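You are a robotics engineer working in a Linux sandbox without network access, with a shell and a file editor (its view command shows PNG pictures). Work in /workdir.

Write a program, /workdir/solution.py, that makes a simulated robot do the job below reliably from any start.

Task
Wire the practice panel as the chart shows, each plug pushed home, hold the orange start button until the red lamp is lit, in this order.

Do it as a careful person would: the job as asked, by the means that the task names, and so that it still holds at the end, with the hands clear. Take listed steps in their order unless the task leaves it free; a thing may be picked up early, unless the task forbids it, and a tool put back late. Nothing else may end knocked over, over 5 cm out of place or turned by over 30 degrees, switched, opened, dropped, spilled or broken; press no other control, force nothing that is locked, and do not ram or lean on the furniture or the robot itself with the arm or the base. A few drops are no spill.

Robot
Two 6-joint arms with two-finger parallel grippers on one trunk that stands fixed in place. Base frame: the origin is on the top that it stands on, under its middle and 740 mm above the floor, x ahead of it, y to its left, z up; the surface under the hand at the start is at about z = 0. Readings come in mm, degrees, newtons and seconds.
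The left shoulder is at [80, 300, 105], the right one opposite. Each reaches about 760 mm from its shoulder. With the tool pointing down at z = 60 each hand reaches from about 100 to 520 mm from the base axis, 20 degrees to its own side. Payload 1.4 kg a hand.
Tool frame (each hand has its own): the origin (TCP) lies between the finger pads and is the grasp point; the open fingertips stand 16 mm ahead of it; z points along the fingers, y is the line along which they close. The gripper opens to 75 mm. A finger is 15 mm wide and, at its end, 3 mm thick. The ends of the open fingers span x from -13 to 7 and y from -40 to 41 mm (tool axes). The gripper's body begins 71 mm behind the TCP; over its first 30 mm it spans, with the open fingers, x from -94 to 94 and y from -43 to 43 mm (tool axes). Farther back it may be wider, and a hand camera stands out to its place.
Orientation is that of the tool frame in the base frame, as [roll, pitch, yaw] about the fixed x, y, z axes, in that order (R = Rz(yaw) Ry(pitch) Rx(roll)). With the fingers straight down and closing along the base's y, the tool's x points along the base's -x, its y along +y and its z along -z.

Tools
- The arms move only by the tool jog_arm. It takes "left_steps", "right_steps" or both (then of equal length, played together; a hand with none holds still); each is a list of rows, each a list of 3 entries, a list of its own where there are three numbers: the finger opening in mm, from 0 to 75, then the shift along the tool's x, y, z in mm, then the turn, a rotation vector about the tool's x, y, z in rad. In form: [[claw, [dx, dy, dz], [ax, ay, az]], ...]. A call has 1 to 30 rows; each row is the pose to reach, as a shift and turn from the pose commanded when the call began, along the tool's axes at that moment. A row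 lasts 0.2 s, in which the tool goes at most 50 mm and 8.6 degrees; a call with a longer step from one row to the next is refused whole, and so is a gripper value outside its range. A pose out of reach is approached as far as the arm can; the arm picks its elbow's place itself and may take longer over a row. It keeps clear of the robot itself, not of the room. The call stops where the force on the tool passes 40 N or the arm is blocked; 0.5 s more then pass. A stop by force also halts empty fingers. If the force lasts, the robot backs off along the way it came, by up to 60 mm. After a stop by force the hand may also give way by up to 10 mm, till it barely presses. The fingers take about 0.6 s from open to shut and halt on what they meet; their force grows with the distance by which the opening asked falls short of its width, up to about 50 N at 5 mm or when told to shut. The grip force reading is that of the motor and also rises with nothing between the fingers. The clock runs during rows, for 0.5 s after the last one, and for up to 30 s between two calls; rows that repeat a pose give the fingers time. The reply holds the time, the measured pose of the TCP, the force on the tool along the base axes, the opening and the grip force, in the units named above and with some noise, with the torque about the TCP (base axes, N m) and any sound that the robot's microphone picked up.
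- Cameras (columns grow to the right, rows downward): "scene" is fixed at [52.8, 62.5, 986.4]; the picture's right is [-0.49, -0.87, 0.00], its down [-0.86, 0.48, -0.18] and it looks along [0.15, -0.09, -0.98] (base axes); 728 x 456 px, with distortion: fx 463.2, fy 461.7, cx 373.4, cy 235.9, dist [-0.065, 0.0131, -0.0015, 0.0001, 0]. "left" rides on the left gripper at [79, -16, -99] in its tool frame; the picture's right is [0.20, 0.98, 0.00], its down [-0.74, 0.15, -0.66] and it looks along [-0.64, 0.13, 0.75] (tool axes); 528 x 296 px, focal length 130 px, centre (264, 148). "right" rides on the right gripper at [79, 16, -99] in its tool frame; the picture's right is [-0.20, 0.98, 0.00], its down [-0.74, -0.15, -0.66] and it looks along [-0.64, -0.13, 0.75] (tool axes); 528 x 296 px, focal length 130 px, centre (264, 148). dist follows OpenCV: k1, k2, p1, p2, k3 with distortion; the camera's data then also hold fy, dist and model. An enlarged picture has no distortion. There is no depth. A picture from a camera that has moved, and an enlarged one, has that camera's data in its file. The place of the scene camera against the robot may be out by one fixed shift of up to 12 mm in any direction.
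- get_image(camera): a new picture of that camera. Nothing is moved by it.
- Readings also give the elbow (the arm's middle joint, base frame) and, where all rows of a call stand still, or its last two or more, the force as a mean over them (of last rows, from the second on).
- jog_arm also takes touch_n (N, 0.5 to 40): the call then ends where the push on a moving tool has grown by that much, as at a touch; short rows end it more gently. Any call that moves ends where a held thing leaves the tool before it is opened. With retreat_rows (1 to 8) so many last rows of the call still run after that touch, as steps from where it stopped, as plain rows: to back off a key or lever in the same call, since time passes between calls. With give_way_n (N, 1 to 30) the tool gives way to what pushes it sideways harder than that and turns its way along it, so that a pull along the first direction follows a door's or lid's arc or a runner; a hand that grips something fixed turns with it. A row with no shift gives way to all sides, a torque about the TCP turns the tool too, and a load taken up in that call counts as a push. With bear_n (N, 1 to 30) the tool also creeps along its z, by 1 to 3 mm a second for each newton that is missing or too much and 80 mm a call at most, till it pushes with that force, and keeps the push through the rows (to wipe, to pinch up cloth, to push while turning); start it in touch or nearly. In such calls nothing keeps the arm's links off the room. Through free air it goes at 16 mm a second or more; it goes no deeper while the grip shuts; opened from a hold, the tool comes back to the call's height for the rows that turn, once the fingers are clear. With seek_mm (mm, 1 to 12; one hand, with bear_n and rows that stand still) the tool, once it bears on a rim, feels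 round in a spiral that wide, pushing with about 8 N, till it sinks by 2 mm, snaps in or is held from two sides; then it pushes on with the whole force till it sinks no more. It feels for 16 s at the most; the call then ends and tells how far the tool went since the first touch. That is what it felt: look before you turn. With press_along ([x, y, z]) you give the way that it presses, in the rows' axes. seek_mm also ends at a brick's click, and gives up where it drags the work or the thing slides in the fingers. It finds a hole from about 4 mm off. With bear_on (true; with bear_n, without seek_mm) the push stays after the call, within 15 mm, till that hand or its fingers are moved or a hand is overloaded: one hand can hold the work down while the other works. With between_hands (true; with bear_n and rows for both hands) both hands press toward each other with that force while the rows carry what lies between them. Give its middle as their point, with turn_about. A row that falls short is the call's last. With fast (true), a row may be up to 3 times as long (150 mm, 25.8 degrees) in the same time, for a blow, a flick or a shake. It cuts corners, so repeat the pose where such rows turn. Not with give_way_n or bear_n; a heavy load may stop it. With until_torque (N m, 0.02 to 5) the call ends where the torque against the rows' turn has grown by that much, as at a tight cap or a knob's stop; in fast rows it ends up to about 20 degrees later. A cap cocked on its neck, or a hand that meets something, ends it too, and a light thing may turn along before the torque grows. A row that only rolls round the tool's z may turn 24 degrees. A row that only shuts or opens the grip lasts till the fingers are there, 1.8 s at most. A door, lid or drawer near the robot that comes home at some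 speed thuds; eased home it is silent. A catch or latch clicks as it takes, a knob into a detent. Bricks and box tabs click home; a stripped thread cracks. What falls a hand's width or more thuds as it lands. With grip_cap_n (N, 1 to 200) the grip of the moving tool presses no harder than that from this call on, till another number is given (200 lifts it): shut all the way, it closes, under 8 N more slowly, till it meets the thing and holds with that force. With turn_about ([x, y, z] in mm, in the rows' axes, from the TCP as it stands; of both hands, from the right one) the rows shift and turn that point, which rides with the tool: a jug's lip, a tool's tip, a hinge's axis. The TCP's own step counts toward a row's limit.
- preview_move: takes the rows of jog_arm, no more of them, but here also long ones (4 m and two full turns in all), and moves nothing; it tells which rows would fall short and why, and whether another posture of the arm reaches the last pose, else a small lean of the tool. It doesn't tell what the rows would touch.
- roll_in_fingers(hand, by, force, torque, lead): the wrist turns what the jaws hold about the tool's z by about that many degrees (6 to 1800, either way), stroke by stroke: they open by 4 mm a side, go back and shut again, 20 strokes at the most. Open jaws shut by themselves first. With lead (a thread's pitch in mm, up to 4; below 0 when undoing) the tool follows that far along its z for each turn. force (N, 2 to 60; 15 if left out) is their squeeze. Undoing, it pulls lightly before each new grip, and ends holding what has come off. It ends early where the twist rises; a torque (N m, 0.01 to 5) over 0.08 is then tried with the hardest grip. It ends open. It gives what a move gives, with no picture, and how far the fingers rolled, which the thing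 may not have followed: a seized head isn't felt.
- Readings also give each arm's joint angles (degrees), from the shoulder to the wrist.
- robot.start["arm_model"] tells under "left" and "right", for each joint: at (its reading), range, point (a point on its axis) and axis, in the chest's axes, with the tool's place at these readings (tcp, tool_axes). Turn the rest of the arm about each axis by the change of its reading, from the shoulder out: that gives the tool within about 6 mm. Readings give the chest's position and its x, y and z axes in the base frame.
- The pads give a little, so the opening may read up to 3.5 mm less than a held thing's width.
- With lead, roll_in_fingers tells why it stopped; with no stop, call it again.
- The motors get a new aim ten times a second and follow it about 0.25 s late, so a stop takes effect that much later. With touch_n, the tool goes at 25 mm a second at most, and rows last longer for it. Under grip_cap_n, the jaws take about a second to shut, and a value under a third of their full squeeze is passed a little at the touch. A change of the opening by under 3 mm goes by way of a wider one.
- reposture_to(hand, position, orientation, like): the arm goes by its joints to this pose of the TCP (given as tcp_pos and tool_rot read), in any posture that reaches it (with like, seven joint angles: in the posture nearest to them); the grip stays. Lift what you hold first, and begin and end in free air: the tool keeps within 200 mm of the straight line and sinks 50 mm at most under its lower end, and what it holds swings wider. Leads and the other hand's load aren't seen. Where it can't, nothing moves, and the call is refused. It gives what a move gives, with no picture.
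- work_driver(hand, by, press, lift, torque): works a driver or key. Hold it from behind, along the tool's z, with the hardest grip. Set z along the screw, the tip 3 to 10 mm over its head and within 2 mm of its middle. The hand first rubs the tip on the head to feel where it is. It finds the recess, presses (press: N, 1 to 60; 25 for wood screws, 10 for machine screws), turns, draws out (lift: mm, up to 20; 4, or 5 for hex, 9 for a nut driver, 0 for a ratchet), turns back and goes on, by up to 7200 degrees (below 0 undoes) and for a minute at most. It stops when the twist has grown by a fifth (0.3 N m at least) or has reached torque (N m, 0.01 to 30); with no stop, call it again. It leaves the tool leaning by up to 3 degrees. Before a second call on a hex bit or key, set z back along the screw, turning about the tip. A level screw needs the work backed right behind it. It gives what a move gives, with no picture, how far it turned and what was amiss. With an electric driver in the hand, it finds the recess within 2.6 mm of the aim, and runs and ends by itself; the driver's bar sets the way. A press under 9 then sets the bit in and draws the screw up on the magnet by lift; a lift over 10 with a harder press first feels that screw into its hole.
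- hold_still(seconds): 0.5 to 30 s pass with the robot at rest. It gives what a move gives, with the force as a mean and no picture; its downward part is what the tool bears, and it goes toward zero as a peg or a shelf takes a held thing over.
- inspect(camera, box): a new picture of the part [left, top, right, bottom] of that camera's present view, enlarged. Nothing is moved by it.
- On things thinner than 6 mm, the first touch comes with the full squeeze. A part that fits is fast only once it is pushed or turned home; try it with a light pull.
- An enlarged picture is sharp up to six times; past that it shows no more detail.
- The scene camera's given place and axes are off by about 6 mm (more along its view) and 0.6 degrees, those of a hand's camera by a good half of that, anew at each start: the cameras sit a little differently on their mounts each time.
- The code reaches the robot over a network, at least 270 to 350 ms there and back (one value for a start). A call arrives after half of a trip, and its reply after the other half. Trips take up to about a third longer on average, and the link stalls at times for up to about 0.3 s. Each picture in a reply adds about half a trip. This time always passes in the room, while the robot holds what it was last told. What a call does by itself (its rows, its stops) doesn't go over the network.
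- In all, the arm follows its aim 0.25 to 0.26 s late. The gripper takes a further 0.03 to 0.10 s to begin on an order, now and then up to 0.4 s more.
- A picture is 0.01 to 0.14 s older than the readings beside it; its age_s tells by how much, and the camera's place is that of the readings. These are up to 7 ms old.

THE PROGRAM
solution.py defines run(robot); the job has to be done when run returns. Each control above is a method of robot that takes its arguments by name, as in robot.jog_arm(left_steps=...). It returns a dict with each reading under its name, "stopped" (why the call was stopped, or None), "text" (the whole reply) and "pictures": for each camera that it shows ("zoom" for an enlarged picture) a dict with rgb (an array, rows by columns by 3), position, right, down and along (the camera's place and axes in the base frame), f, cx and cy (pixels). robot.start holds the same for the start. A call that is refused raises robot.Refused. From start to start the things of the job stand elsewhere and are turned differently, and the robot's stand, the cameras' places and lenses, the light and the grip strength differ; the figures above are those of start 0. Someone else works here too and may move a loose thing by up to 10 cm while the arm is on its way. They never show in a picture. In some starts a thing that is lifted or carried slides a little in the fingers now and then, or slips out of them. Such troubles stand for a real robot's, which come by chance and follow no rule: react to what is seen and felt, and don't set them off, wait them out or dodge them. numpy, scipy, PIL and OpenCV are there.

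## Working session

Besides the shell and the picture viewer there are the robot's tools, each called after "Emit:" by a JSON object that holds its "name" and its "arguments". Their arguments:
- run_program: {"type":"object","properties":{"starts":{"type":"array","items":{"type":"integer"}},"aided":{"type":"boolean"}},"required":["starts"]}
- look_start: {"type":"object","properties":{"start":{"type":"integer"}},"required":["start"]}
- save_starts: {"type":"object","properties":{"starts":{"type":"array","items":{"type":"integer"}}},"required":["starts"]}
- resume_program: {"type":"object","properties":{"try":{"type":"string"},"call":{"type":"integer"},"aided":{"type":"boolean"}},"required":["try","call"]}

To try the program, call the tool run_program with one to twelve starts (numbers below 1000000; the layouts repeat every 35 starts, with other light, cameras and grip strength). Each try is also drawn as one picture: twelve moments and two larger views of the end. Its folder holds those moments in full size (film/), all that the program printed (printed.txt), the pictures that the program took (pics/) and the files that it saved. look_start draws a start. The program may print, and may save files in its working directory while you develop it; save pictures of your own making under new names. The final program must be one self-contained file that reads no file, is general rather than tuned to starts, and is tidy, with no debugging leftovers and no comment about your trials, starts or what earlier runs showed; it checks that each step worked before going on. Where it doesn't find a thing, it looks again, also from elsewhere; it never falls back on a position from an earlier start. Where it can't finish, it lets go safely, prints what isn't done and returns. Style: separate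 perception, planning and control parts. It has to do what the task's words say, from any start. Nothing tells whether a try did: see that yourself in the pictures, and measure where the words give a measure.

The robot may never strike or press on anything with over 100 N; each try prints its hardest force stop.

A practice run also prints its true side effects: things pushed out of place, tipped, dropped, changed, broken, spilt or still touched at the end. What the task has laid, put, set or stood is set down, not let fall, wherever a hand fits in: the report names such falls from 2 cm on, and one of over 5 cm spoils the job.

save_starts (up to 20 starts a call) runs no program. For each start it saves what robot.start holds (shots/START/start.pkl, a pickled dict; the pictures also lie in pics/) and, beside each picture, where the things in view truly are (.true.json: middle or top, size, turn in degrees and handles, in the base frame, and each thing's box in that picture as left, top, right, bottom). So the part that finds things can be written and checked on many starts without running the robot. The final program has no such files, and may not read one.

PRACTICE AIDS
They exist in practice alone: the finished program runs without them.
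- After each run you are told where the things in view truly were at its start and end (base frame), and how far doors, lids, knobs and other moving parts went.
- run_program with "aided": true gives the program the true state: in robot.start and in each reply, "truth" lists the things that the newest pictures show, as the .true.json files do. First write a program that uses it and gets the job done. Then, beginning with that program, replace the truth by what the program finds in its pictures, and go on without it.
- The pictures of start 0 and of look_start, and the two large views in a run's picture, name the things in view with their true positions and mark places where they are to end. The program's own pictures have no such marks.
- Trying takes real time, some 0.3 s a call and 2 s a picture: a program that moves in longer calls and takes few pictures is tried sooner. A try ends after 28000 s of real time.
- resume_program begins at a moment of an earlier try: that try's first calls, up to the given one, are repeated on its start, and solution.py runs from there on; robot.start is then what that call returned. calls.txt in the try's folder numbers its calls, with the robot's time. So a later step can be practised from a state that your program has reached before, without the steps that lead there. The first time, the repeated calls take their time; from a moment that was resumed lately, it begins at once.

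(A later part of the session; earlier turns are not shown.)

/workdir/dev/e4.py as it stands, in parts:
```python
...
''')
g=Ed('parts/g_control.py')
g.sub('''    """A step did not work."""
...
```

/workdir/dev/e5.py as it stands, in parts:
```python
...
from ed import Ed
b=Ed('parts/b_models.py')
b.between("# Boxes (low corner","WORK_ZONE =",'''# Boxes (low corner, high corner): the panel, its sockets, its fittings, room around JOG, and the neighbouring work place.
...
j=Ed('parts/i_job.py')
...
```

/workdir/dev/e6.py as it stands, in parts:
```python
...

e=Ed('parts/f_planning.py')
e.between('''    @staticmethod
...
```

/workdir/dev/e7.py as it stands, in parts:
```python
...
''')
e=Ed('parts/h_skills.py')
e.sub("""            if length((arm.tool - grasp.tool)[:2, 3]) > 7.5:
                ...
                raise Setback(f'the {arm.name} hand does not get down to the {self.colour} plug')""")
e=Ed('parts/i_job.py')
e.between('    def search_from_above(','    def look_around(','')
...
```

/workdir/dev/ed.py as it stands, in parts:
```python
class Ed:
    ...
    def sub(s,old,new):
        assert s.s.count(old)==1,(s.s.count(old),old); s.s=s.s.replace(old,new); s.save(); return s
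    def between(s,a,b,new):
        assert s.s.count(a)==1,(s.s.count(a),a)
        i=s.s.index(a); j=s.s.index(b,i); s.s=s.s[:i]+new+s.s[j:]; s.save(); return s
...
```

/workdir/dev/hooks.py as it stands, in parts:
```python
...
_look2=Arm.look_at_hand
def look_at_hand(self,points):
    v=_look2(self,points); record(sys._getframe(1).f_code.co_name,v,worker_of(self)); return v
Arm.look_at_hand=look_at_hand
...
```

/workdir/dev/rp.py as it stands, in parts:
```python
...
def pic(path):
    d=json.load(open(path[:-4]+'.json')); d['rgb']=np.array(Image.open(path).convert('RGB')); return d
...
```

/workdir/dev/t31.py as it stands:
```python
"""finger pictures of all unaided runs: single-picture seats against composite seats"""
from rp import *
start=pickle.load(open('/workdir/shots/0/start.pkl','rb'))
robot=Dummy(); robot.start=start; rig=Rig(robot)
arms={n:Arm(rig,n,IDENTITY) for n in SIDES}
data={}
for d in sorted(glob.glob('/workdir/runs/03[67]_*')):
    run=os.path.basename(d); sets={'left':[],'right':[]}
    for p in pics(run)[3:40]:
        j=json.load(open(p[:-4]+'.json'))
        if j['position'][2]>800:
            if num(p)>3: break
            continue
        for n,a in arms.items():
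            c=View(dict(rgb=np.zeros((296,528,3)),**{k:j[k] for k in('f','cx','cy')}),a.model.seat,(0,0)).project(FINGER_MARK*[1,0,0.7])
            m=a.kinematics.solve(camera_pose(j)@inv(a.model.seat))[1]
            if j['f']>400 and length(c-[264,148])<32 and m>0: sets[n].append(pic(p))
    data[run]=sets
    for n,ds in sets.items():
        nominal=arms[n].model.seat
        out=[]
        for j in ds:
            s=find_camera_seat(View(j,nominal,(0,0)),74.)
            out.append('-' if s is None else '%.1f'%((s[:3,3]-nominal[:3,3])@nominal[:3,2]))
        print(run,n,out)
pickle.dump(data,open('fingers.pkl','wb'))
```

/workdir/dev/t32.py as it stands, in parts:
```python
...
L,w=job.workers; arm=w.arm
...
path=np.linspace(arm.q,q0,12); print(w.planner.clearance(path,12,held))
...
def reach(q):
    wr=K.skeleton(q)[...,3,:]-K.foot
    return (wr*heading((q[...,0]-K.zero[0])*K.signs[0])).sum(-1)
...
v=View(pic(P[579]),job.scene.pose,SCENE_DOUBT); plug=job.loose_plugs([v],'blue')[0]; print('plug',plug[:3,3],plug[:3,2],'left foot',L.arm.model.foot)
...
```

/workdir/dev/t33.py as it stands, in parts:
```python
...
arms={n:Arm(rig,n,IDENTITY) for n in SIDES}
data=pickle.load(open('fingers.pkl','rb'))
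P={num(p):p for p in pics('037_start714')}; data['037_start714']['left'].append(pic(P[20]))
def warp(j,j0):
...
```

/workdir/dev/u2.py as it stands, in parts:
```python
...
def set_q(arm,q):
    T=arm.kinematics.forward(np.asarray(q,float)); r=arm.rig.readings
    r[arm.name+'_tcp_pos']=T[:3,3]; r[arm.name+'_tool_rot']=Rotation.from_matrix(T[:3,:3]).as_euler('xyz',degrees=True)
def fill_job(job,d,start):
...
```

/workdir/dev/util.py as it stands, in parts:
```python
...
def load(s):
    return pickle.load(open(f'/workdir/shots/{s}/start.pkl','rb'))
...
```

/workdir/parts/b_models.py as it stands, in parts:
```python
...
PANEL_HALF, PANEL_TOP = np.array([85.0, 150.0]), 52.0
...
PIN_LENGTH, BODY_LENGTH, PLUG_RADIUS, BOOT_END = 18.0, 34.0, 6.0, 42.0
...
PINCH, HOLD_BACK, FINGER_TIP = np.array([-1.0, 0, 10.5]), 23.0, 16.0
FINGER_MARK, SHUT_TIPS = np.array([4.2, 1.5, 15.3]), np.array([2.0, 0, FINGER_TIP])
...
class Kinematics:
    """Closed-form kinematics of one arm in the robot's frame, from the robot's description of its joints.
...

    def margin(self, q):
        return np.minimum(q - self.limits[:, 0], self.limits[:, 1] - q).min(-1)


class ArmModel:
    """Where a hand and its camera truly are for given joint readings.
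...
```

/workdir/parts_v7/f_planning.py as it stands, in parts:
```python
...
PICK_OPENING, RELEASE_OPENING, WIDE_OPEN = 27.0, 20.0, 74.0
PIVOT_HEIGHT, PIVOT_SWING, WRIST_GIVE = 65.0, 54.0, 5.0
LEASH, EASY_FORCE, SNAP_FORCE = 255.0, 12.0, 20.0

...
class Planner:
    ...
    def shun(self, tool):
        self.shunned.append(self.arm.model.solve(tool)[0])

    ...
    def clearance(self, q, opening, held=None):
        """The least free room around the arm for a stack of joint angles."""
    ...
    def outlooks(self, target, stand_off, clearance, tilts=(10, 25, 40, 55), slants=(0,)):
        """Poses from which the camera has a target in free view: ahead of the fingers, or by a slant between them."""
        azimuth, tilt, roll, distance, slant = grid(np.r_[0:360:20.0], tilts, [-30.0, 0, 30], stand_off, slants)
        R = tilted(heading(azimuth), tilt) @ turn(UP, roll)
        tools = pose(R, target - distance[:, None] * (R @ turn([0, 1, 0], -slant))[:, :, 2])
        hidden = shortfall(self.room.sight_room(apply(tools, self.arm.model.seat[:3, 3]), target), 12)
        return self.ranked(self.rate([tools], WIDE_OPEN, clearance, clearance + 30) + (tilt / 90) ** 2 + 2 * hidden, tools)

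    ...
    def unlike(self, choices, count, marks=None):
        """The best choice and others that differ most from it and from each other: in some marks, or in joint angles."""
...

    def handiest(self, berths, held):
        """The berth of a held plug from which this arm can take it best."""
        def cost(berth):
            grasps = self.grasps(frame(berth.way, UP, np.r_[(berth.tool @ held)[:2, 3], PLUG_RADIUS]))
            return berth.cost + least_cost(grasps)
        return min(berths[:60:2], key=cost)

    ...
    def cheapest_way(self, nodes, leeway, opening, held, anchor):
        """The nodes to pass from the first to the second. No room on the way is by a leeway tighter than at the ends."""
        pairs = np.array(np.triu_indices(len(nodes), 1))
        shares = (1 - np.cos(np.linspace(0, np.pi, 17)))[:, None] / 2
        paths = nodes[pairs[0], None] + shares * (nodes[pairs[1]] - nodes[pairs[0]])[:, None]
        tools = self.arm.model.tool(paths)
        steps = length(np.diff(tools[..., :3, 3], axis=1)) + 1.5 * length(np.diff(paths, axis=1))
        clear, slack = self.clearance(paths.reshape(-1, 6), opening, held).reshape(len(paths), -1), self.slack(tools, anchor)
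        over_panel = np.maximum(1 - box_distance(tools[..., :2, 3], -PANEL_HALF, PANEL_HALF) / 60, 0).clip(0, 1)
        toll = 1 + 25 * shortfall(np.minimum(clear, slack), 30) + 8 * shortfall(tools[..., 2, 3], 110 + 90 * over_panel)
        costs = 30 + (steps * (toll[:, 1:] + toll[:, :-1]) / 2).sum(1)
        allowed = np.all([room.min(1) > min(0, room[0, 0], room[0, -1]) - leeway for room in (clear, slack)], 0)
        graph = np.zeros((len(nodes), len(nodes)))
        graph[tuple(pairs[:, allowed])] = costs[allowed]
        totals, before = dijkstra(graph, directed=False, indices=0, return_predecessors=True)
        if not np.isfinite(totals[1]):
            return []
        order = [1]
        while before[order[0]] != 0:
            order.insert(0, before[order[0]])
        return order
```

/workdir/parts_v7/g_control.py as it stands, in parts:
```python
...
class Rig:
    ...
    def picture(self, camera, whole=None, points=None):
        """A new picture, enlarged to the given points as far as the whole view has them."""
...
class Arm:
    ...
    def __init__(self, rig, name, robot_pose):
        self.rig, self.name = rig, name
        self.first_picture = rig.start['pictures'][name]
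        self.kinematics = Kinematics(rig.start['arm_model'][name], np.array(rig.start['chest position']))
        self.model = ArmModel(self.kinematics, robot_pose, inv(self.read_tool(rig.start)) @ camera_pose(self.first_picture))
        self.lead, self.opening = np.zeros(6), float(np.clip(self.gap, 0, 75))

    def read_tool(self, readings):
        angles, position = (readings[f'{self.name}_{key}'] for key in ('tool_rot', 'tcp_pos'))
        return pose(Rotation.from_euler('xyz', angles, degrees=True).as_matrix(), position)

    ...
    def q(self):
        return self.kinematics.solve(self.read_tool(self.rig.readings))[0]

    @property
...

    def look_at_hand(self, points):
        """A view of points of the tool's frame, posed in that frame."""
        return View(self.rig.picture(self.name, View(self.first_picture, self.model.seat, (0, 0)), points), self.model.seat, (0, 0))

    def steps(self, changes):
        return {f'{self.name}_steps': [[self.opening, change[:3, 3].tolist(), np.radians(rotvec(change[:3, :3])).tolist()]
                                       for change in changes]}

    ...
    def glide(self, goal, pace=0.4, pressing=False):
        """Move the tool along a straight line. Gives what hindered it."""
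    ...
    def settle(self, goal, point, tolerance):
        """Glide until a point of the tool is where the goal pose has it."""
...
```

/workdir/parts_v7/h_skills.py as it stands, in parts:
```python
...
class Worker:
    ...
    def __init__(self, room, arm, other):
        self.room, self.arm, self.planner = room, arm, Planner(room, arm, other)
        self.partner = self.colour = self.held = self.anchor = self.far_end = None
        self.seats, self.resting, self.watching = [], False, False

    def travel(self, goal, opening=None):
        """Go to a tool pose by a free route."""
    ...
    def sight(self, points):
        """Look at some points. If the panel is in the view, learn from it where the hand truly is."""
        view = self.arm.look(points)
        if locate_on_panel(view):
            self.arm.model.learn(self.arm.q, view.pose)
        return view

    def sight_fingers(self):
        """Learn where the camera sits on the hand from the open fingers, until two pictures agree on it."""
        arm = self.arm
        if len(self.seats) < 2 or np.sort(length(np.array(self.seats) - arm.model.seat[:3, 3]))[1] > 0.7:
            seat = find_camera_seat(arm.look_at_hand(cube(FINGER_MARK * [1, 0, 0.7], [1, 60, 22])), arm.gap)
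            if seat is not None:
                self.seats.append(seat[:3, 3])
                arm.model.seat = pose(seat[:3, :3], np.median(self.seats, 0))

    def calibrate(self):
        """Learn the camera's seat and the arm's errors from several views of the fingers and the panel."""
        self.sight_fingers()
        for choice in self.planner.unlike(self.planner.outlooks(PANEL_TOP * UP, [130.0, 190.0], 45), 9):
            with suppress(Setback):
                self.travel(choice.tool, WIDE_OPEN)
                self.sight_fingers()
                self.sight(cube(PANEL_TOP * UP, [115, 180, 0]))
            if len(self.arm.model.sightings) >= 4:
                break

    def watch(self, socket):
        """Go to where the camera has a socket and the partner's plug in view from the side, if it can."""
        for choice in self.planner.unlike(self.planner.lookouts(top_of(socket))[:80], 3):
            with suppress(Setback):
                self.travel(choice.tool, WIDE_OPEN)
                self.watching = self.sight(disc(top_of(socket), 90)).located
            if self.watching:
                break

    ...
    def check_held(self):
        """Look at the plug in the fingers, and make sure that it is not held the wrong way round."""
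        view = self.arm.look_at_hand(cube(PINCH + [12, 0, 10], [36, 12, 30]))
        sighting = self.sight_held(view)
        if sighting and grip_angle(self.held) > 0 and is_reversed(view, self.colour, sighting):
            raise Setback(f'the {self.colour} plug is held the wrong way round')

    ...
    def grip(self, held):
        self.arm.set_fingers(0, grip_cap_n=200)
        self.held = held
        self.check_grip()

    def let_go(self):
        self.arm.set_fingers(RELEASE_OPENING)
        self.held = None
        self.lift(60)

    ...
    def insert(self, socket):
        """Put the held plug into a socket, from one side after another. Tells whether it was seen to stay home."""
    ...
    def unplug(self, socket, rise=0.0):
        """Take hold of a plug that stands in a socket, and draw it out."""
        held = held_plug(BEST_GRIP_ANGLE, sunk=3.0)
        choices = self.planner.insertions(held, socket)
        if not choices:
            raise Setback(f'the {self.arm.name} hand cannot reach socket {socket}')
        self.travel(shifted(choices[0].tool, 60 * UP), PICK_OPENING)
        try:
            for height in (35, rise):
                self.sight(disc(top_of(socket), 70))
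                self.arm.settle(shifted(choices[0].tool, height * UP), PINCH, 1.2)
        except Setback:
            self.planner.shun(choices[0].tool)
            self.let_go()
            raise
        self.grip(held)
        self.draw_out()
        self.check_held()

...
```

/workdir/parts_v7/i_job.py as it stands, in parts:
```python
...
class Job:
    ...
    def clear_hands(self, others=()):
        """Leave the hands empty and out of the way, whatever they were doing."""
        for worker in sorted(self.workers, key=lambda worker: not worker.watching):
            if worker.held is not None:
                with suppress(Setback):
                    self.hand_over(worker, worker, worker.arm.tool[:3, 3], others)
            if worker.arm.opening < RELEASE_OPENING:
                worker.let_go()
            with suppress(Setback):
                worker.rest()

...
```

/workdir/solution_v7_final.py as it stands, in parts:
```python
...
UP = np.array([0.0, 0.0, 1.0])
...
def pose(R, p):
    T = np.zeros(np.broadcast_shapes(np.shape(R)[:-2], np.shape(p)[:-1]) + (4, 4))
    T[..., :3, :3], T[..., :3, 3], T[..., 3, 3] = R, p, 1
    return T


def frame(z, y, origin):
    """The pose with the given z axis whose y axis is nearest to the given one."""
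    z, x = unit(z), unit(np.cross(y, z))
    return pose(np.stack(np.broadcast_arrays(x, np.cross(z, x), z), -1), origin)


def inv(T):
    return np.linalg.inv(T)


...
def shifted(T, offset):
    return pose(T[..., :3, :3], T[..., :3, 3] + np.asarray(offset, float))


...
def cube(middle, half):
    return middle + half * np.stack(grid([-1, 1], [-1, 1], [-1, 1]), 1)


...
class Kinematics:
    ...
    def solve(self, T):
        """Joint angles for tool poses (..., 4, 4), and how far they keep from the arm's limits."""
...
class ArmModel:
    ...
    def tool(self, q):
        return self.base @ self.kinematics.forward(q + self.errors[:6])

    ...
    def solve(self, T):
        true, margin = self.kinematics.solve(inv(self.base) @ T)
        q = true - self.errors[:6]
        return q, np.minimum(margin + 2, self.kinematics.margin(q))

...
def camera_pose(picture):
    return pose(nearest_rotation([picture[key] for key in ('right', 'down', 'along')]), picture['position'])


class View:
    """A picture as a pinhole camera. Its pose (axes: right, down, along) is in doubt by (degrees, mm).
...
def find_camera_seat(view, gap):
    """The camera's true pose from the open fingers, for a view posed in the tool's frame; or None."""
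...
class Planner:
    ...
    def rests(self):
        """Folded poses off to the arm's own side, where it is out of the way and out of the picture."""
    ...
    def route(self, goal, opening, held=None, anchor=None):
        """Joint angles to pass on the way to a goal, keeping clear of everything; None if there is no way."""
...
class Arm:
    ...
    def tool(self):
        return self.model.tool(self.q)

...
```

View /workdir/dev/v.png

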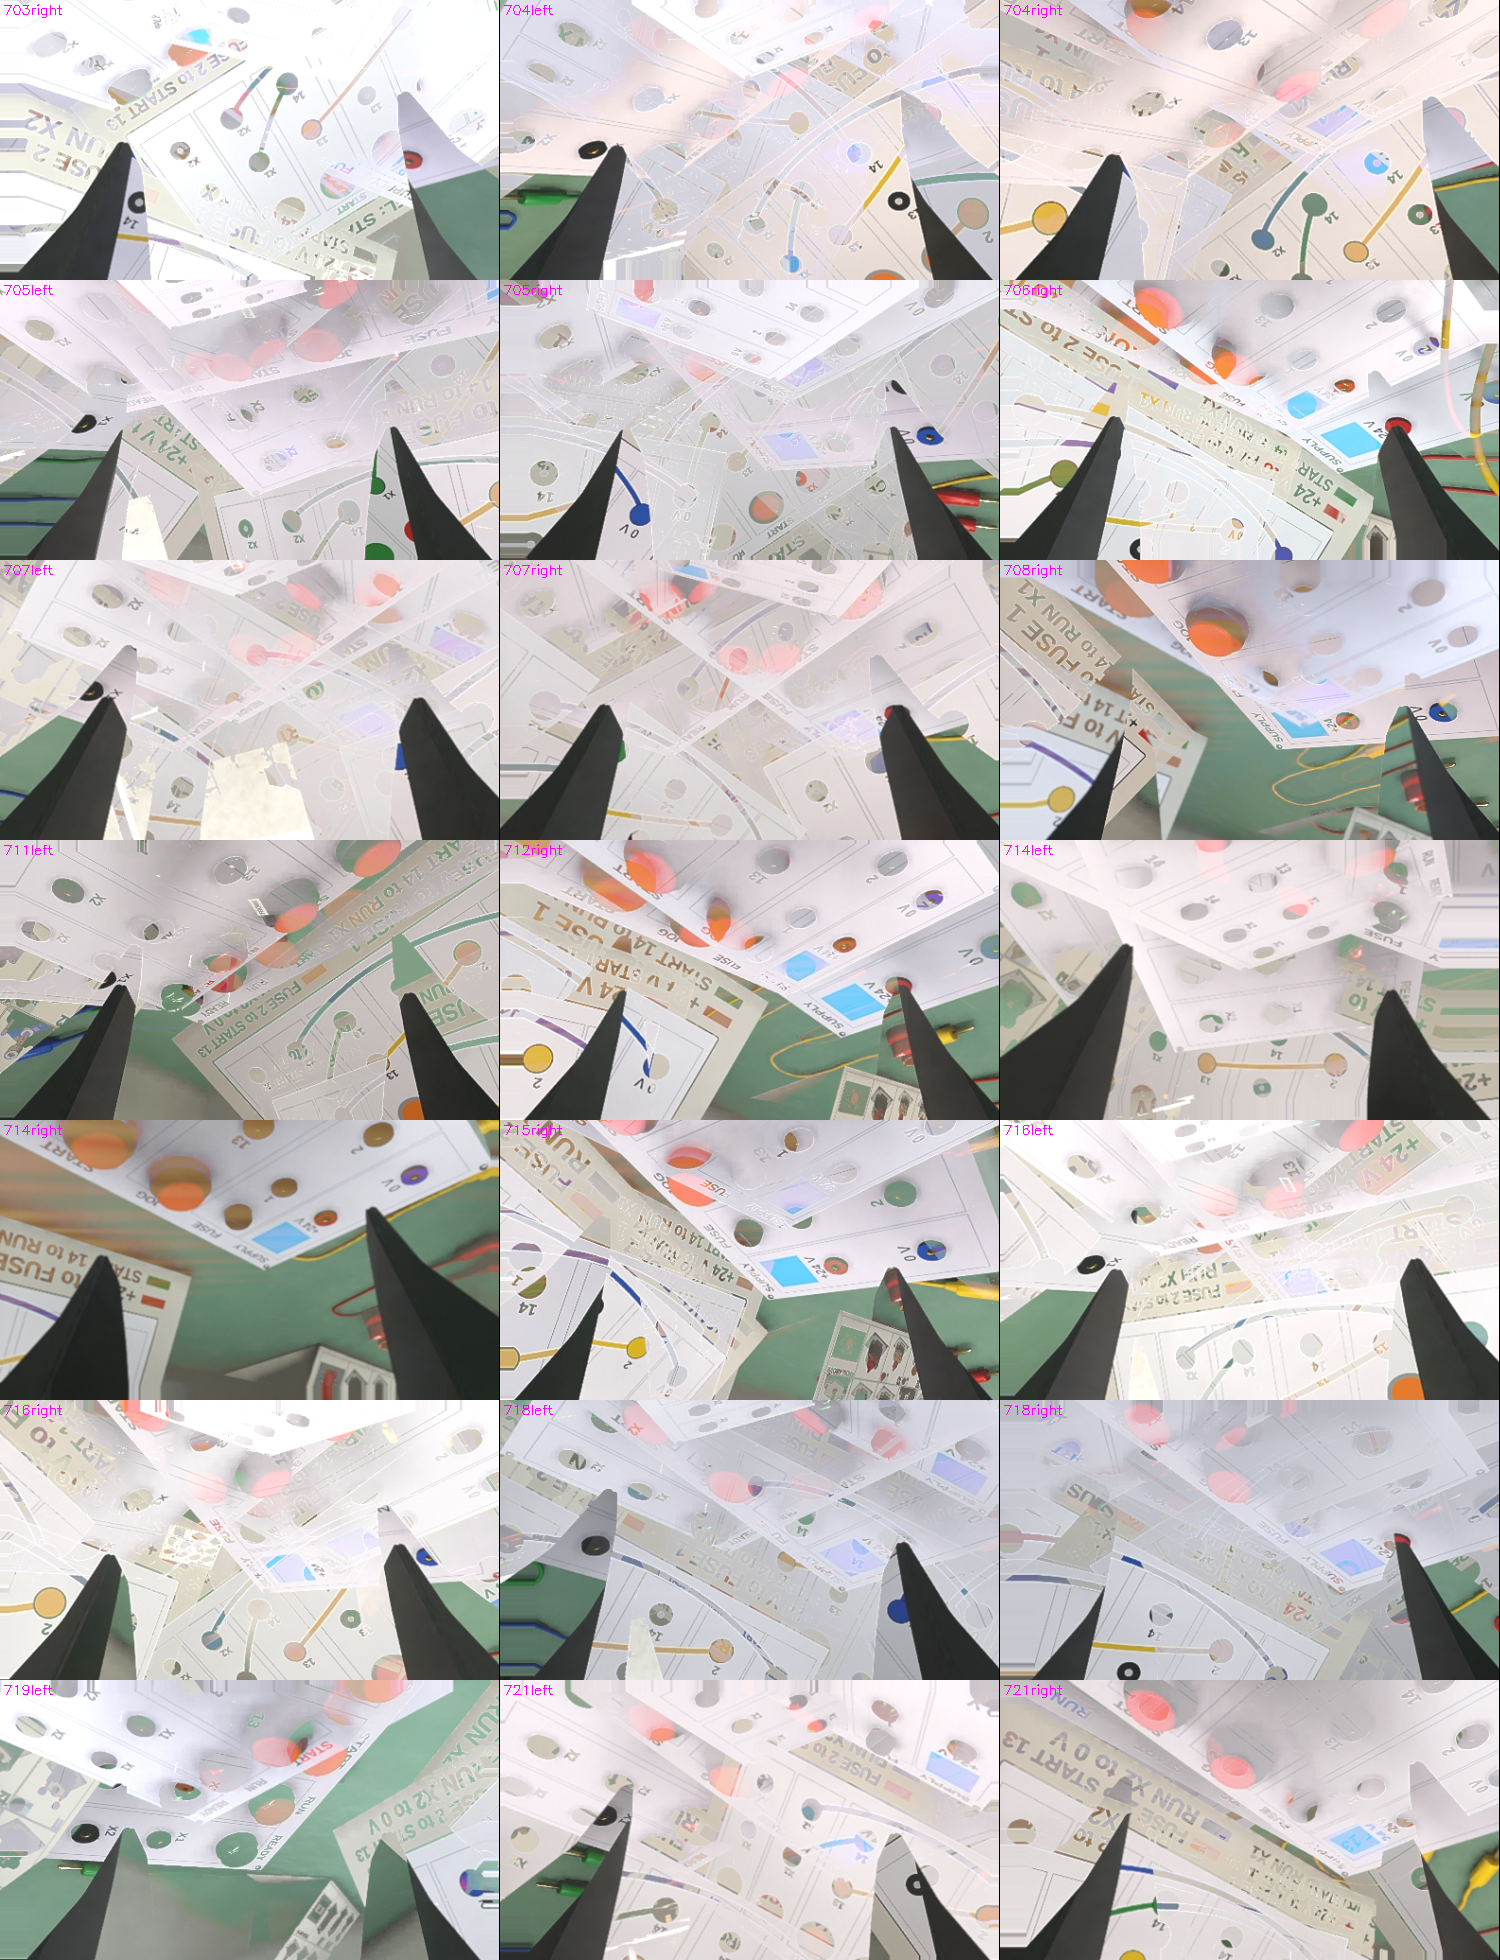

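```bash
cd /workdir/dev && python - <<'EOF'
s=open('t31.py').read()
s=s.replace("sets={'left':[],'right':[]}","sets={'left':[],'right':[]}; cur='left'")
s=s.replace("        for n,a in arms.items():\n","        qr,mr=arms['right'].kinematics.solve(camera_pose(j)@inv(arms['right'].model.seat))\n        if mr>0 and qr[0]<12 and abs(qr[5])<5 and j['position'][1]<-150: cur='right'\n        for n,a in [(cur,arms[cur])]:\n").replace("<32 and m>0","<45 and m>0").replace("print(run,n,out)","pass")
open('t31.py','w').write(s)
s=open('t33.py').read().replace("; data['037_start714']['left'].append(pic(P[20]))","")
open('t33.py','w').write(s)
EOF
python t31.py; python t33.py
```

```text
700 l single   5.4  5.2                     | max   5.4  5.0                     | mean   5.0
700 r single   2.4  2.1                     | max   2.4  2.4                     | mean   2.5
701 l single     -  3.6    - -7.0    -      | max     -  3.6  3.5  3.5  3.5      | mean   3.5
701 r single  -0.7 -1.8                     | max  -0.7 -0.7                     | mean  -1.3
702 l single  -0.3    - -0.2                | max  -0.3 -0.3 -0.3                | mean  -0.3
702 r single   7.4    -  7.4                | max   7.4  7.3  7.3                | mean   7.3
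703 l single     -    -    -    - -1.3      | max     - -1.2 -1.4 -1.4 -1.3      | mean  -1.3
703 r single     -    -  4.2  4.2           | max     -    -  4.1  4.0           | mean   4.1
704 l single     - -5.5 -7.1    - -5.7      | max     -    - -5.9 -5.9 -5.8      | mean  -5.9
704 r single  10.3    - 10.3                | max  10.3 10.4 10.4                | mean  10.4
705 l single     -    -    -  0.5 -0.4      | max     -    - -0.6 -0.5 -0.5      | mean  -0.5
705 r single  -2.7    -    -    - -2.9      | max  -2.7 -2.8 -2.9 -2.9 -2.8      | mean  -2.9
706 l single   5.6    -    -    -  6.0      | max   5.6  5.7  5.7  5.7  5.7      | mean   5.6
706 r single  -2.7 -2.9                     | max  -2.7 -2.8                     | mean  -2.9
707 l single   8.4    -    -    -  8.4      | max   8.4  8.3  8.3  8.3  8.4      | mean   8.2
707 r single     -  7.7    -    -  7.9      | max     -  7.7  7.7  7.7  7.8      | mean   7.8
708 l single   1.3    -    -    -  1.5      | max   1.3  1.3  1.3  1.4  1.4      | mean   1.4
708 r single   1.2  0.9                     | max   1.2  1.1                     | mean   1.1
709 l single   1.0    - -0.9  1.0           | max   1.0  1.1  1.1  1.1           | mean   1.0
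709 r single   0.2    -                     | max   0.2  0.3                     | mean   0.3
710 l single   3.4  3.2                     | max   3.4  3.3                     | mean   3.3
710 r single  -0.3 -0.2                     | max  -0.3 -0.3                     | mean  -0.3
711 l single   1.2  1.1                     | max   1.2  1.3                     | mean   1.3
711 r single   2.8  1.6    -                | max   2.8  2.8  2.8                | mean   2.8
712 l single   2.4    -  2.1                | max   2.4  2.3  2.4                | mean   2.3
712 r single   2.2  2.5    -    -           | max   2.2  2.2  2.2    -           | mean     -
713 l single     - -0.7 -0.6                | max     - -0.7 -0.7                | mean  -0.6
713 r single  -1.9 -2.0                     | max  -1.9 -2.0                     | mean  -2.0
714 l single     -    -    --21.1 -4.3      | max     - -4.1 -4.1 -4.1 -4.0      | mean  -4.1
714 r single  -1.3 -1.4                     | max  -1.3 -1.5                     | mean  -1.3
715 l single     -    -  7.8    -  7.8      | max     -    -  7.8  7.8  7.8      | mean   7.8
715 r single   2.4  2.0                     | max   2.4  2.0                     | mean   2.1
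716 l single   5.7    -    -  5.5           | max   5.7  5.4  5.5  5.6           | mean   5.6
716 r single   4.6  2.2    -  4.6           | max   4.6  4.5  4.5  4.6           | mean   4.6
717 l single   4.6    -  4.4                | max   4.6    -  4.5                | mean   4.5
717 r single  -5.8 -5.9                     | max  -5.8 -5.9                     | mean  -6.3
718 l single     -    -    -    -  9.3      | max     -  9.3  9.3  9.3  9.3      | mean   9.3
718 r single  -2.1    -    -    - -2.2      | max  -2.1 -2.6 -2.2 -2.2 -2.2      | mean  -2.2
719 l single  -2.1 -2.1                     | max  -2.1 -2.1                     | mean  -2.1
719 r single   1.0    -    -    - -7.8      | max   1.0  1.0  1.0  1.0  1.0      | mean   1.0
720 l single   7.3  0.6  7.3                | max   7.3  7.3  7.3                | mean   7.3
720 r single     -  4.2  4.3                | max     -  4.2  4.3                | mean   4.3
721 l single  -1.4    -    -    - -1.5      | max  -1.4    - -1.7 -1.7 -1.6      | mean  -1.6
721 r single   2.7  1.1    -  2.7           | max   2.7  2.7  2.8  2.8           | mean   2.7
722 l single   6.4    -  6.3                | max   6.4  6.4  6.4                | mean   6.4
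722 r single   6.3  6.1                     | max   6.3  6.2                     | mean   6.1
723 l single     - -0.8 -0.6    -    -      | max     - -0.8 -0.8 -0.8    -      | mean  -0.7Traceback (most recent call last):
  File "/workdir/dev/t33.py", line 19, in <module>
    print(run[-3:],n[0],'single',''.join(est(j) for j in ds).ljust(30),'| max',''.join(mx).ljust(30),'| mean',est(dict(ds[0],rgb=np.mean(W,0))))
                                                                                                                       ~~^^^
IndexError: list index out of range
```

```bash
cd /workdir && cat dev/ed.py && cat > dev/e8.py <<'EOF'
import sys; sys.path.insert(0,'/workdir/dev')
from ed import Ed
Ed('parts/b_models.py').sub('''    def margin(self, q):
''','''    def reach(self, q):
        """How far the wrist is ahead of the swing's axis. On that axis the tool's pose does not tell the swing."""
        slopes = np.radians((q - self.zero) * self.signs)[..., 1:4].cumsum(-1)
        return self.shoulder[0] + np.sin(slopes) @ [self.upper, self.fore, self.neck]

    def margin(self, q):
''')
Ed('parts/f_planning.py').sub('''LEASH, EASY_FORCE, SNAP_FORCE = 255.0, 12.0, 20.0''','''LEASH, LEAST_REACH, EASY_FORCE, SNAP_FORCE = 255.0, 70.0, 12.0, 20.0''').sub(
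'''        allowed = np.all([room.min(1) > min(0, room[0, 0], room[0, -1]) - leeway for room in (clear, slack)], 0)
''','''        rooms = clear, slack, self.arm.kinematics.reach(paths) - LEAST_REACH
        allowed = np.all([room.min(1) > min(0, room[0, 0], room[0, -1]) - leeway for room in rooms], 0)
''').sub('''    def handiest(self, berths, held):
''','''    def lowest(self, held):
        """The pose to which the hand can bring a held plug straight down."""
        tools = shifted(self.arm.tool, -np.r_[0:400:8.0][:, None] * UP)
        q, margin = self.arm.model.solve(tools)
        return tools[np.cumprod((margin[1:] > 1) & (self.clearance(q[1:], 2 * PLUG_RADIUS, held) > 2)).sum()]

    def handiest(self, berths, held):
''')
Ed('parts/g_control.py').sub('''        self.model = ArmModel(self.kinematics, robot_pose, inv(self.read_tool(rig.start)) @ camera_pose(self.first_picture))
''','''        self.drawn_seat = inv(self.read_tool(rig.start)) @ camera_pose(self.first_picture)
        self.model = ArmModel(self.kinematics, robot_pose, self.drawn_seat)
''').sub('''        return self.kinematics.solve(self.read_tool(self.rig.readings))[0]
''','''        """The joint angles. They are read coarsely, so they are taken from the tool's pose where that agrees."""
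        coarse = np.array(self.rig.readings[f'{self.name}_joint angles'], float)[Kinematics.USED]
        fine = self.kinematics.solve(self.read_tool(self.rig.readings))[0]
        return fine if np.abs(fine - coarse).max() < 10 else coarse
''').between('''    def look_at_hand(self, points):''','''    def steps(self, changes):''','''    def look_at_hand(self, points, seat):
        """A view of points of the tool's frame, posed in that frame."""
        return View(self.rig.picture(self.name, View(self.first_picture, seat, (0, 0)), points), seat, (0, 0))

''')
Ed('parts/h_skills.py').sub('''        self.seats, self.resting, self.watching = [], False, False
''','''        self.lightest, self.resting, self.watching = 0, False, False
''').between('''    def sight_fingers(self):''','''    def watch(self, socket):''','''    def sight_fingers(self):
        """Learn where the camera sits on the hand from the open fingers, which alone stay dark from view to view."""
        arm = self.arm
        view = arm.look_at_hand(cube(FINGER_MARK * [1, 0, 0.7], [1, 60, 22]), arm.drawn_seat)
        view.rgb = self.lightest = np.maximum(view.rgb, self.lightest)
        seat = find_camera_seat(view, arm.gap)
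        arm.model.seat = arm.model.seat if seat is None else seat

    def calibrate(self):
        """Learn the camera's seat and the arm's errors from several views of the fingers and the panel."""
        model = self.arm.model
        self.sight_fingers()
        for choice in self.planner.unlike(self.planner.outlooks(PANEL_TOP * UP, [130.0, 190.0], 45), 9):
            with suppress(Setback):
                self.travel(choice.tool, WIDE_OPEN)
                self.sight_fingers()
                self.sight(cube(PANEL_TOP * UP, [115, 180, 0]))
            if len(model.sightings) >= 4 and model.seat is not self.arm.drawn_seat:
                break

''').sub('''[36, 12, 30]))
''','''[36, 12, 30]), self.arm.model.seat)
''').sub('''                self.arm.settle(shifted(choices[0].tool, height * UP), PINCH, 1.2)
        except Setback:
            self.planner.shun(choices[0].tool)
            self.let_go()
            raise
        self.grip(held)
''','''                self.arm.settle(shifted(choices[0].tool, height * UP), PINCH, 1.2)
            self.grip(held)
        except Setback:
            self.planner.shun(choices[0].tool)
            self.let_go()
            raise
''')
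Ed('parts/i_job.py').sub('''            if worker.arm.opening < RELEASE_OPENING:
''','''            if worker.held is not None:
                with suppress(Setback):
                    worker.arm.glide(worker.planner.lowest(worker.held))
            if worker.arm.opening < RELEASE_OPENING:
''')
EOF
python dev/e8.py && diff -r parts parts_v7 | head -150; python build.py; cat dev/mock.py; grep -n "look_at_hand\|seats" parts/*.py dev/hooks.py
```

```text
class Ed:
    def __init__(s,p): s.path='/workdir/'+p; s.s=open(s.path).read()
    def sub(s,old,new):
        assert s.s.count(old)==1,(s.s.count(old),old); s.s=s.s.replace(old,new); s.save(); return s
    def between(s,a,b,new):
        assert s.s.count(a)==1,(s.s.count(a),a)
        i=s.s.index(a); j=s.s.index(b,i); s.s=s.s[:i]+new+s.s[j:]; s.save(); return s
    def save(s): open(s.path,'w').write(s.s)
diff -r parts/b_models.py parts_v7/b_models.py
141,145d140
<     def reach(self, q):
<         """How far the wrist is ahead of the swing's axis. On that axis the tool's pose does not tell the swing."""
<         slopes = np.radians((q - self.zero) * self.signs)[..., 1:4].cumsum(-1)
<         return self.shoulder[0] + np.sin(slopes) @ [self.upper, self.fore, self.neck]
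< 
diff -r parts/f_planning.py parts_v7/f_planning.py
8c8
< LEASH, LEAST_REACH, EASY_FORCE, SNAP_FORCE = 255.0, 70.0, 12.0, 20.0
---
> LEASH, EASY_FORCE, SNAP_FORCE = 255.0, 12.0, 20.0
324,329d323
<     def lowest(self, held):
<         """The pose to which the hand can bring a held plug straight down."""
<         tools = shifted(self.arm.tool, -np.r_[0:400:8.0][:, None] * UP)
<         q, margin = self.arm.model.solve(tools)
<         return tools[np.cumprod((margin[1:] > 1) & (self.clearance(q[1:], 2 * PLUG_RADIUS, held) > 2)).sum()]
< 
370,371c364
<         rooms = clear, slack, self.arm.kinematics.reach(paths) - LEAST_REACH
<         allowed = np.all([room.min(1) > min(0, room[0, 0], room[0, -1]) - leeway for room in rooms], 0)
---
>         allowed = np.all([room.min(1) > min(0, room[0, 0], room[0, -1]) - leeway for room in (clear, slack)], 0)
diff -r parts/g_control.py parts_v7/g_control.py
67,68c67
<         self.drawn_seat = inv(self.read_tool(rig.start)) @ camera_pose(self.first_picture)
<         self.model = ArmModel(self.kinematics, robot_pose, self.drawn_seat)
---
>         self.model = ArmModel(self.kinematics, robot_pose, inv(self.read_tool(rig.start)) @ camera_pose(self.first_picture))
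77,80c76
<         """The joint angles. They are read coarsely, so they are taken from the tool's pose where that agrees."""
<         coarse = np.array(self.rig.readings[f'{self.name}_joint angles'], float)[Kinematics.USED]
<         fine = self.kinematics.solve(self.read_tool(self.rig.readings))[0]
<         return fine if np.abs(fine - coarse).max() < 10 else coarse
---
>         return self.kinematics.solve(self.read_tool(self.rig.readings))[0]
103c99
<     def look_at_hand(self, points, seat):
---
>     def look_at_hand(self, points):
105c101
<         return View(self.rig.picture(self.name, View(self.first_picture, seat, (0, 0)), points), seat, (0, 0))
---
>         return View(self.rig.picture(self.name, View(self.first_picture, self.model.seat, (0, 0)), points), self.model.seat, (0, 0))
diff -r parts/h_skills.py parts_v7/h_skills.py
21c21
<         self.lightest, self.resting, self.watching = 0, False, False
---
>         self.seats, self.resting, self.watching = [], False, False
68c68
<         """Learn where the camera sits on the hand from the open fingers, which alone stay dark from view to view."""
---
>         """Learn where the camera sits on the hand from the open fingers, until two pictures agree on it."""
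70,73c70,74
<         view = arm.look_at_hand(cube(FINGER_MARK * [1, 0, 0.7], [1, 60, 22]), arm.drawn_seat)
<         view.rgb = self.lightest = np.maximum(view.rgb, self.lightest)
<         seat = find_camera_seat(view, arm.gap)
<         arm.model.seat = arm.model.seat if seat is None else seat
---
>         if len(self.seats) < 2 or np.sort(length(np.array(self.seats) - arm.model.seat[:3, 3]))[1] > 0.7:
>             seat = find_camera_seat(arm.look_at_hand(cube(FINGER_MARK * [1, 0, 0.7], [1, 60, 22])), arm.gap)
>             if seat is not None:
>                 self.seats.append(seat[:3, 3])
>                 arm.model.seat = pose(seat[:3, :3], np.median(self.seats, 0))
77d77
<         model = self.arm.model
84c84
<             if len(model.sightings) >= 4 and model.seat is not self.arm.drawn_seat:
---
>             if len(self.arm.model.sightings) >= 4:
167c167
<         view = self.arm.look_at_hand(cube(PINCH + [12, 0, 10], [36, 12, 30]), self.arm.model.seat)
---
>         view = self.arm.look_at_hand(cube(PINCH + [12, 0, 10], [36, 12, 30]))
421d420
<             self.grip(held)
425a425
>         self.grip(held)
diff -r parts/i_job.py parts_v7/i_job.py
198,200d197
<             if worker.held is not None:
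<                 with suppress(Setback):
<                     worker.arm.glide(worker.planner.lowest(worker.held))
from u2 import *
import lib,traceback
WIRING={'red':['+24 V','FUSE 1'],'yellow':['FUSE 2','START 13'],'green':['RUN X1','START 14'],'blue':['RUN X2','0 V']}
class Robot:
    class Refused(Exception): pass
    def __init__(s,n):
        s.start=pickle.load(open('/workdir/shots/%d/start.pkl'%n,'rb')); s.r={k:v for k,v in s.start.items() if k.startswith(('left_','right_'))}; s.calls=0; s.rows=0
        s.plugs={c:true_plugs(n,c) for c in LEAD_COLOURS}; s.snap=False
    def jog_arm(s,left_steps=None,right_steps=None,**k):
        name,rows=('left',left_steps) if left_steps else ('right',right_steps); s.calls+=1; s.rows+=len(rows)+3
        assert 1<=len(rows)<=30
        prev=IDENTITY
        for o,d,a in rows:
            T=pose(from_rotvec(np.degrees(a)),d); c=change_between(prev,T); prev=T
            assert length(c[3:])<=50 and length(c[:3])<=8.6,c
        T0=pose(Rotation.from_euler('xyz',s.r[name+'_tool_rot'],degrees=True).as_matrix(),s.r[name+'_tcp_pos']); T=T0@prev
        s.r[name+'_tcp_pos']=T[:3,3].tolist(); s.r[name+'_tool_rot']=Rotation.from_matrix(T[:3,:3]).as_euler('xyz',degrees=True).tolist(); s.r[name+'_finger_gap']=11.2 if o==0 else o
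        t='heard: snap' if s.snap else ''; s.snap=False
        return dict(s.r,stopped=None,text=t)
    def preview_move(s,**k): return dict(text='every row is in reach')
    def hold_still(s,seconds): return dict(s.r,stopped=None,text='')
    def get_image(s,camera): return dict(text='',pictures={camera:s.start['pictures'][camera]})
    def inspect(s,camera,box): return dict(text='',pictures={'zoom':{k:v for k,v in s.start['pictures'][camera].items() if k!='dist'}})
R=None
def loc(v): v.located=True; return True
lib.locate_on_panel=loc
lib.find_camera_seat=lambda v,g:v.pose
lib.find_lying_plugs=lambda v,c,i,e=None:[Sighting(p,1,1,1) for p in R.plugs[c]]
lib.find_held_plug=lambda v,c,b:Sighting(b,1,1)
lib.find_standing_plug=lambda *a:0.
lib.unlikely_pixels=lambda *a:None
lib.lamp_is_lit=lambda *a:True
lib.Arm.FRICTION=np.full(6,1e-6); 
def bear(a,goal,point,force,pace=0.12): return a.move([a.model.solve(goal)[0]],pace,pressing=True)
lib.Arm.bear=bear
lib.ArmModel.learn=lambda s,q,c:s.sightings.append(0)
def study(job): job.wiring=WIRING; print('  study')
lib.Job.study_chart=study
_grip=Worker.grip
def grip(w,a):
    P=R.plugs[w.colour]
    if P: P.pop(int(np.argmin([length(p[:3,3]-w.arm.tool[:3,3]) for p in P])))
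    _grip(w,a); R.log.append('%s%s%.0f'%(w.colour[0].upper(),w.arm.name[0],grip_angle(w.held)))
Worker.grip=grip
_lay=Worker.lay_down
def lay(w,b): h=w.held; _lay(w,b); R.plugs[w.colour].append(frame(b.way,UP,np.r_[(b.tool@h)[:2,3],6])); R.log.append('lay%s'%b.tool[:2,3].round())
Worker.lay_down=lay
_drag=Worker.drag
def drag(w,t):
    h=w.held; r=_drag(w,t)
    if r: p=w.arm.tool@h; R.plugs[w.colour].append(frame(heading(bearing(p[:3,2])),UP,np.r_[p[:2,3],6]))
    R.log.append('drag%s'%(r and w.arm.tool[:2,3].round())); return r
Worker.drag=drag
_piv=Worker.pivot
def piv(w,t): _piv(w,t); R.log.append('p%.0f@%s'%(grip_angle(w.held),'%d,%d'%tuple(w.arm.tool[:2,3])))
_watch=Worker.watch
def watch(w,s):
    _watch(w,s); e=w.arm.camera[:3,3]-top_of(s); R.log.append('[%s az%.0f %s]'%(s,bearing(w.partner.arm.camera[:3,3]-top_of(s)),'s%.1f d%.0f e%.0f'%(abs(unit(e)@w.partner.arm.tool[:3,1]),length(e),-dip(e)) if w.watching else 'NOWATCH'))
Worker.watch=watch
Worker.pivot=piv
_glide=Arm.glide
def glide(a,goal,pace=.4,**o):
    if pace==0.1:
        f=sys._getframe(1); goal=shifted(f.f_locals['end'],-4*f.f_locals['way'])
    return _glide(a,goal,pace,**o)
Arm.glide=glide
_ph=Worker.push_home
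def ph(w,s): R.snap=True; return _ph(w,s)
Worker.push_home=ph
if os.environ.get("HOOKS"): os.chdir("/tmp"); exec(open("/workdir/dev/hooks.py").read(),lib.__dict__)
for n in map(int,sys.argv[1:]):
    R=Robot(n); R.log=[]; t=time.time(); print('start',n)
    try: run(R)
    except Exception: traceback.print_exc()
    print('  ',' '.join(R.log),'| calls',R.calls,'%.0fs sim'%(R.rows*.2),'%.0fs'%(time.time()-t),flush=True)
parts/g_control.py:103:    def look_at_hand(self, points, seat):
parts/h_skills.py:70:        view = arm.look_at_hand(cube(FINGER_MARK * [1, 0, 0.7], [1, 60, 22]), arm.drawn_seat)
parts/h_skills.py:167:        view = self.arm.look_at_hand(cube(PINCH + [12, 0, 10], [36, 12, 30]), self.arm.model.seat)
dev/hooks.py:58:_look2=Arm.look_at_hand
dev/hooks.py:59:def look_at_hand(self,points):
dev/hooks.py:61:Arm.look_at_hand=look_at_hand
dev/hooks.py:77:wrap(Job,'survey',lambda s,r:[log('CAL',w.arm.name,len(w.arm.model.sightings),w.arm.model.errors,np.array(w.seats).tolist() if len(w.seats)!=2 else w.seats[0]) for w in s.workers])
```

```bash
cd /workdir && grep -rn "joint angles" src dev/*.py runs/00*/solution.py runs/01*/solution.py 2>/dev/null | grep -v '"""' | cut -c1-220 | head -8; python - <<'EOF'
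import pickle,numpy as np,sys
sys.path.insert(0,'/workdir/dev')
from lib import *
d=pickle.load(open('/workdir/runs/012_start8/cal.pkl','rb'))
rec=d['rec']; s=pickle.load(open('/workdir/shots/8/start.pkl','rb'))
print(rec[0].keys())
for r in rec[::4]:
    K=Kinematics(s['arm_model'][r['h']],np.array(s['chest position']))
    q=np.array(r['q']); print(r['h'],q.round(1),(K.solve(r['T'])[0]-(q[K.USED] if len(q)==7 else q)).round(2))
EOF
grep -n "rec.append\|def q\b\|def joints" -A2 runs/012_start8/solution.py src/*.py | cut -c1-220 | head -20
```

```text
src/xlib.py:19:        s.q=np.array(r[h+'_joint angles'])[Kinematics.USED]; s.F=np.array(r[h+'_contact_force']); s.gap=r[h+'_finger_gap']; s.grip=r[h+'_grasp_force']
dev/e8.py:29:        coarse = np.array(self.rig.readings[f'{self.name}_joint angles'], float)[Kinematics.USED]
dev/lib.py:1485:        coarse = np.array(self.rig.readings[f'{self.name}_joint angles'], float)[Kinematics.USED]
dev/st.py:4:    print(s,P[:2,3],*[(np.round(d[h+'_tcp_pos']),np.round(np.array(d[h+'_joint angles'])[[0,1,3,4,5,6]])) for h in ('left','right') if abs(abs(d[h+'_tcp_pos'][1])-294)>8 or abs(d[h+'_tcp_pos'][0]-397)>8])
dev/t4.py:10:        q,m=k.solve(T); print(s,h,q,np.array(st[h+'_joint angles'])[k.USED],m,np.abs(k.forward(q)-T).max().round(3))
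dict_keys(['h', 'q', 'T', 'C', 'pic'])
left [ 56.6   6.7  88.8  72.8  77.5 -48.3] [ 0.    0.03  0.03 -0.01  0.02 -0.04]
left [ 21.5 -16.7 108.3  58.4  70.1 -30.1] [-0.04  0.    0.03 -0.05 -0.03 -0.05]
left [ 58.    3.7  99.2  57.2  71.2 -40.1] [-0.   -0.03  0.02 -0.01  0.02  0.02]
left [44.9 -3.  90.5 72.9 93.1 10.2] [-0.08  0.04  0.   -0.03 -0.04 -0.02]
right [ -7.1 -60.1 135.1  55.7  43.3 -31.9] [-0.    0.04 -0.02  0.08 -0.05 -0.06]
right [ 49.8  -5.2 110.8  30.4  66.3 -21.1] [-0.02  0.03 -0.1   0.06 -0.07 -0.07]
right [35.8  2.5 99.2 62.5 88.8 -2.6] [-0.02  0.04  0.02  0.06 -0.04 -0.01]
runs/012_start8/solution.py:21:            rec.append(dict(h=h,q=a.q,T=a.T,C=a.C,pic=p))
runs/012_start8/solution.py-22-        a.joint(park)
runs/012_start8/solution.py-23-    pickle.dump(dict(rec=rec,c=c,start=robot.start),open('cal.pkl','wb'))
```

```bash
cd /workdir && cat > dev/e9.py <<'EOF'
import sys; sys.path.insert(0,'/workdir/dev')
from ed import Ed
Ed('dev/mock.py').sub("        t='heard: snap'","        K=Kinematics(s.start['arm_model'][name],np.array(s.start['chest position'])); s.r[name+'_joint angles']=np.insert(K.solve(T)[0],2,0).round(1).tolist()\n        t='heard: snap'").sub("lambda v,g:v.pose","lambda v,g:v.pose.copy()")
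Ed('dev/u2.py').sub("r=arm.rig.readings\n","r=arm.rig.readings; r[arm.name+'_joint angles']=np.insert(np.asarray(q,float),2,0)\n")
Ed('dev/hooks.py').sub("def look_at_hand(self,points):","def look_at_hand(self,points,seat):").sub("_look2(self,points)","_look2(self,points,seat)").sub("np.array(w.seats).tolist() if len(w.seats)!=2 else w.seats[0]","w.arm.model.seat[:3,3]")
EOF
python dev/e9.py; cd dev; cat >> t32.py <<'EOF'
print('=== from the flipped posture')
set_q(arm,r.x); print(arm.q,K.reach(arm.q),reach(arm.q))
for c in w.planner.rests()[:2]:
    rt=w.planner.route(arm.model.solve(c.tool)[0],12.,held); print(rt,None if rt is None else K.reach(rt))
set_q(arm,q0); print(arm.tool[:3,3],w.planner.lowest(held)[:3,3])
set_q(arm,[131.2,-13.8,96.,57.2,91.,-1.1]); print(arm.tool[:3,3],w.planner.lowest(held)[:3,3])
EOF
python t32.py | sed -n '/---/,$p'; (timeout 400 python mock.py 13 23 > m1.txt 2>&1 &) ; timeout 400 python mock.py 14 24 > m2.txt 2>&1; sleep 15; cat m1.txt m2.txt
```

```text
---
wrist from foot [  1.2  -2.4 395.5] tool z [-0.6  0.8 -0.2]
other branch [117.9 -66.9 116.6  53.7  80.2  -5.2] 1.7298039355238993e-22 -2.724596662955138
plug [-132.3   25.     5.8] [ 0.9 -0.5 -0. ] left foot [-175.   190.1    0. ]
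cost 1.1 [-364.4 -187.7  226.1] [131.2 -13.8  96.   57.2  91.   -1.1] 239.68601850224746
[[ 70.1 -46.1 123.9  31.6  85.9  -9. ]
 [131.2 -48.8 121.   44.7  91.   -1.1]
 [131.2 -13.8  96.   57.2  91.   -1.1]] [126.2 102.2 239.7]
cost 1.2 [ -65.4 -240.4  226.1] [ 59.3 -33.8 107.3  66.8  89.6  -2.2] 138.38053159150854
[[ 70.1 -11.1 108.9  39.1  85.9  -9. ]
 [ 59.3 -33.8 107.3  66.8  89.6  -2.2]] [270.5 138.4]
cost 1.5 [-496.1  -74.1  146.1] [134.3  37.1  48.3  67.3  91.3  -0.9] 452.6273152987361
rest 177.46113402741742
rest 178.21507159656812
tight views [118.0, 127.0, 163.0]
=== from the flipped posture
[117.9 -66.9 116.6  53.7  80.2  -5.2] -2.7169677954641784 -2.724596662955138
[[-58.7 -27.8 110.7  59.7  92.9  -0.2]] [177.5]
[[-44.1 -27.7 110.7  59.6  92.5  -0.4]] [178.2]
[-53.8 -87.3 114.9] [-53.8 -87.3 106.9]
[-364.7 -187.8  226. ] [-364.7 -187.8   58. ]
start 13
Done: the panel is wired and the red lamp was lit.
   Gr74 p25@89,-127 [RUN X1 az-128 s0.8 d281 e29] Gr74 p25@89,-127 [START 14 az-118 s0.8 d295 e27] Br67 p25@-89,-127 [RUN X2 az-108 s0.7 d281 e29] Yl64 p25@-14,154 [FUSE 2 az178 s0.9 d330 e28] Yl65 p25@14,154 [START 13 az98 s0.8 d296 e24] Rl66 p25@72,154 [+24 V az-172 s0.9 d330 e28] Rl66 p25@72,154 [FUSE 1 az-152 s0.9 d330 e28] Bl66 p25@-72,-154 [0 V az118 s0.6 d330 e31] | calls 232 613s sim 27s
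start 23
Done: the panel is wired and the red lamp was lit.
   Gl85 p31@88,-127 [RUN X1 az-133 s0.9 d330 e28] Gl74 p25@89,-127 [START 14 az-122 s0.8 d330 e28] Bl66 p25@-72,-154 [RUN X2 az178 s0.8 d281 e29] Yl74 p25@-43,154 [FUSE 2 az-122 s0.8 d330 e28] Yl82 p28@-28,154 [START 13 az-73 s0.6 d388 e30] Rl74 p25@-28,154 [+24 V az-122 s0.8 d330 e28] Rl74 p25@-28,154 [FUSE 1 az-152 s0.9 d281 e26] Bl74 p25@-72,-154 [0 V az-162 s0.8 d330 e28] | calls 230 576s sim 31s
start 14
Done: the panel is wired and the red lamp was lit.
   Gr90 p36@-88,-51 [START 14 az-117 s0.8 d281 e29] Gl90 p36@-72,-153 [RUN X1 az87 s0.7 d281 e29] Br66 p25@89,-127 [RUN X2 az-107 s0.7 d281 e29] Yl67 p25@14,154 [FUSE 2 az158 s0.9 d281 e26] Yl64 p25@89,127 [START 13 az98 s0.8 d296 e24] Rl66 p25@14,154 [+24 V az178 s0.8 d329 e28] Rl66 p25@57,154 [FUSE 1 az-152 s0.9 d345 e26] Br66 p25@89,-127 [0 V az-107 NOWATCH] | calls 228 608s sim 29s
start 24
  study
Setback: no loose blue plug was found where a hand can take it.
Done: the panel is wired and the red lamp was lit.
   Gr82 p28@89,-127 [RUN X1 az-177 s0.8 d330 e28] Gr82 p28@89,-127 [START 14 az-157 s0.9 d282 e26] Yl66 p25@-89,102 [FUSE 2 az178 s0.9 d345 e26] Yl66 p25@89,50 [START 13 az88 s0.8 d295 e27] Rl66 p25@-89,102 [+24 V az138 s0.8 d345 e36] Rl66 p25@-89,102 [FUSE 1 az-162 s0.7 d329 e29] | calls 227 681s sim 33s
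```

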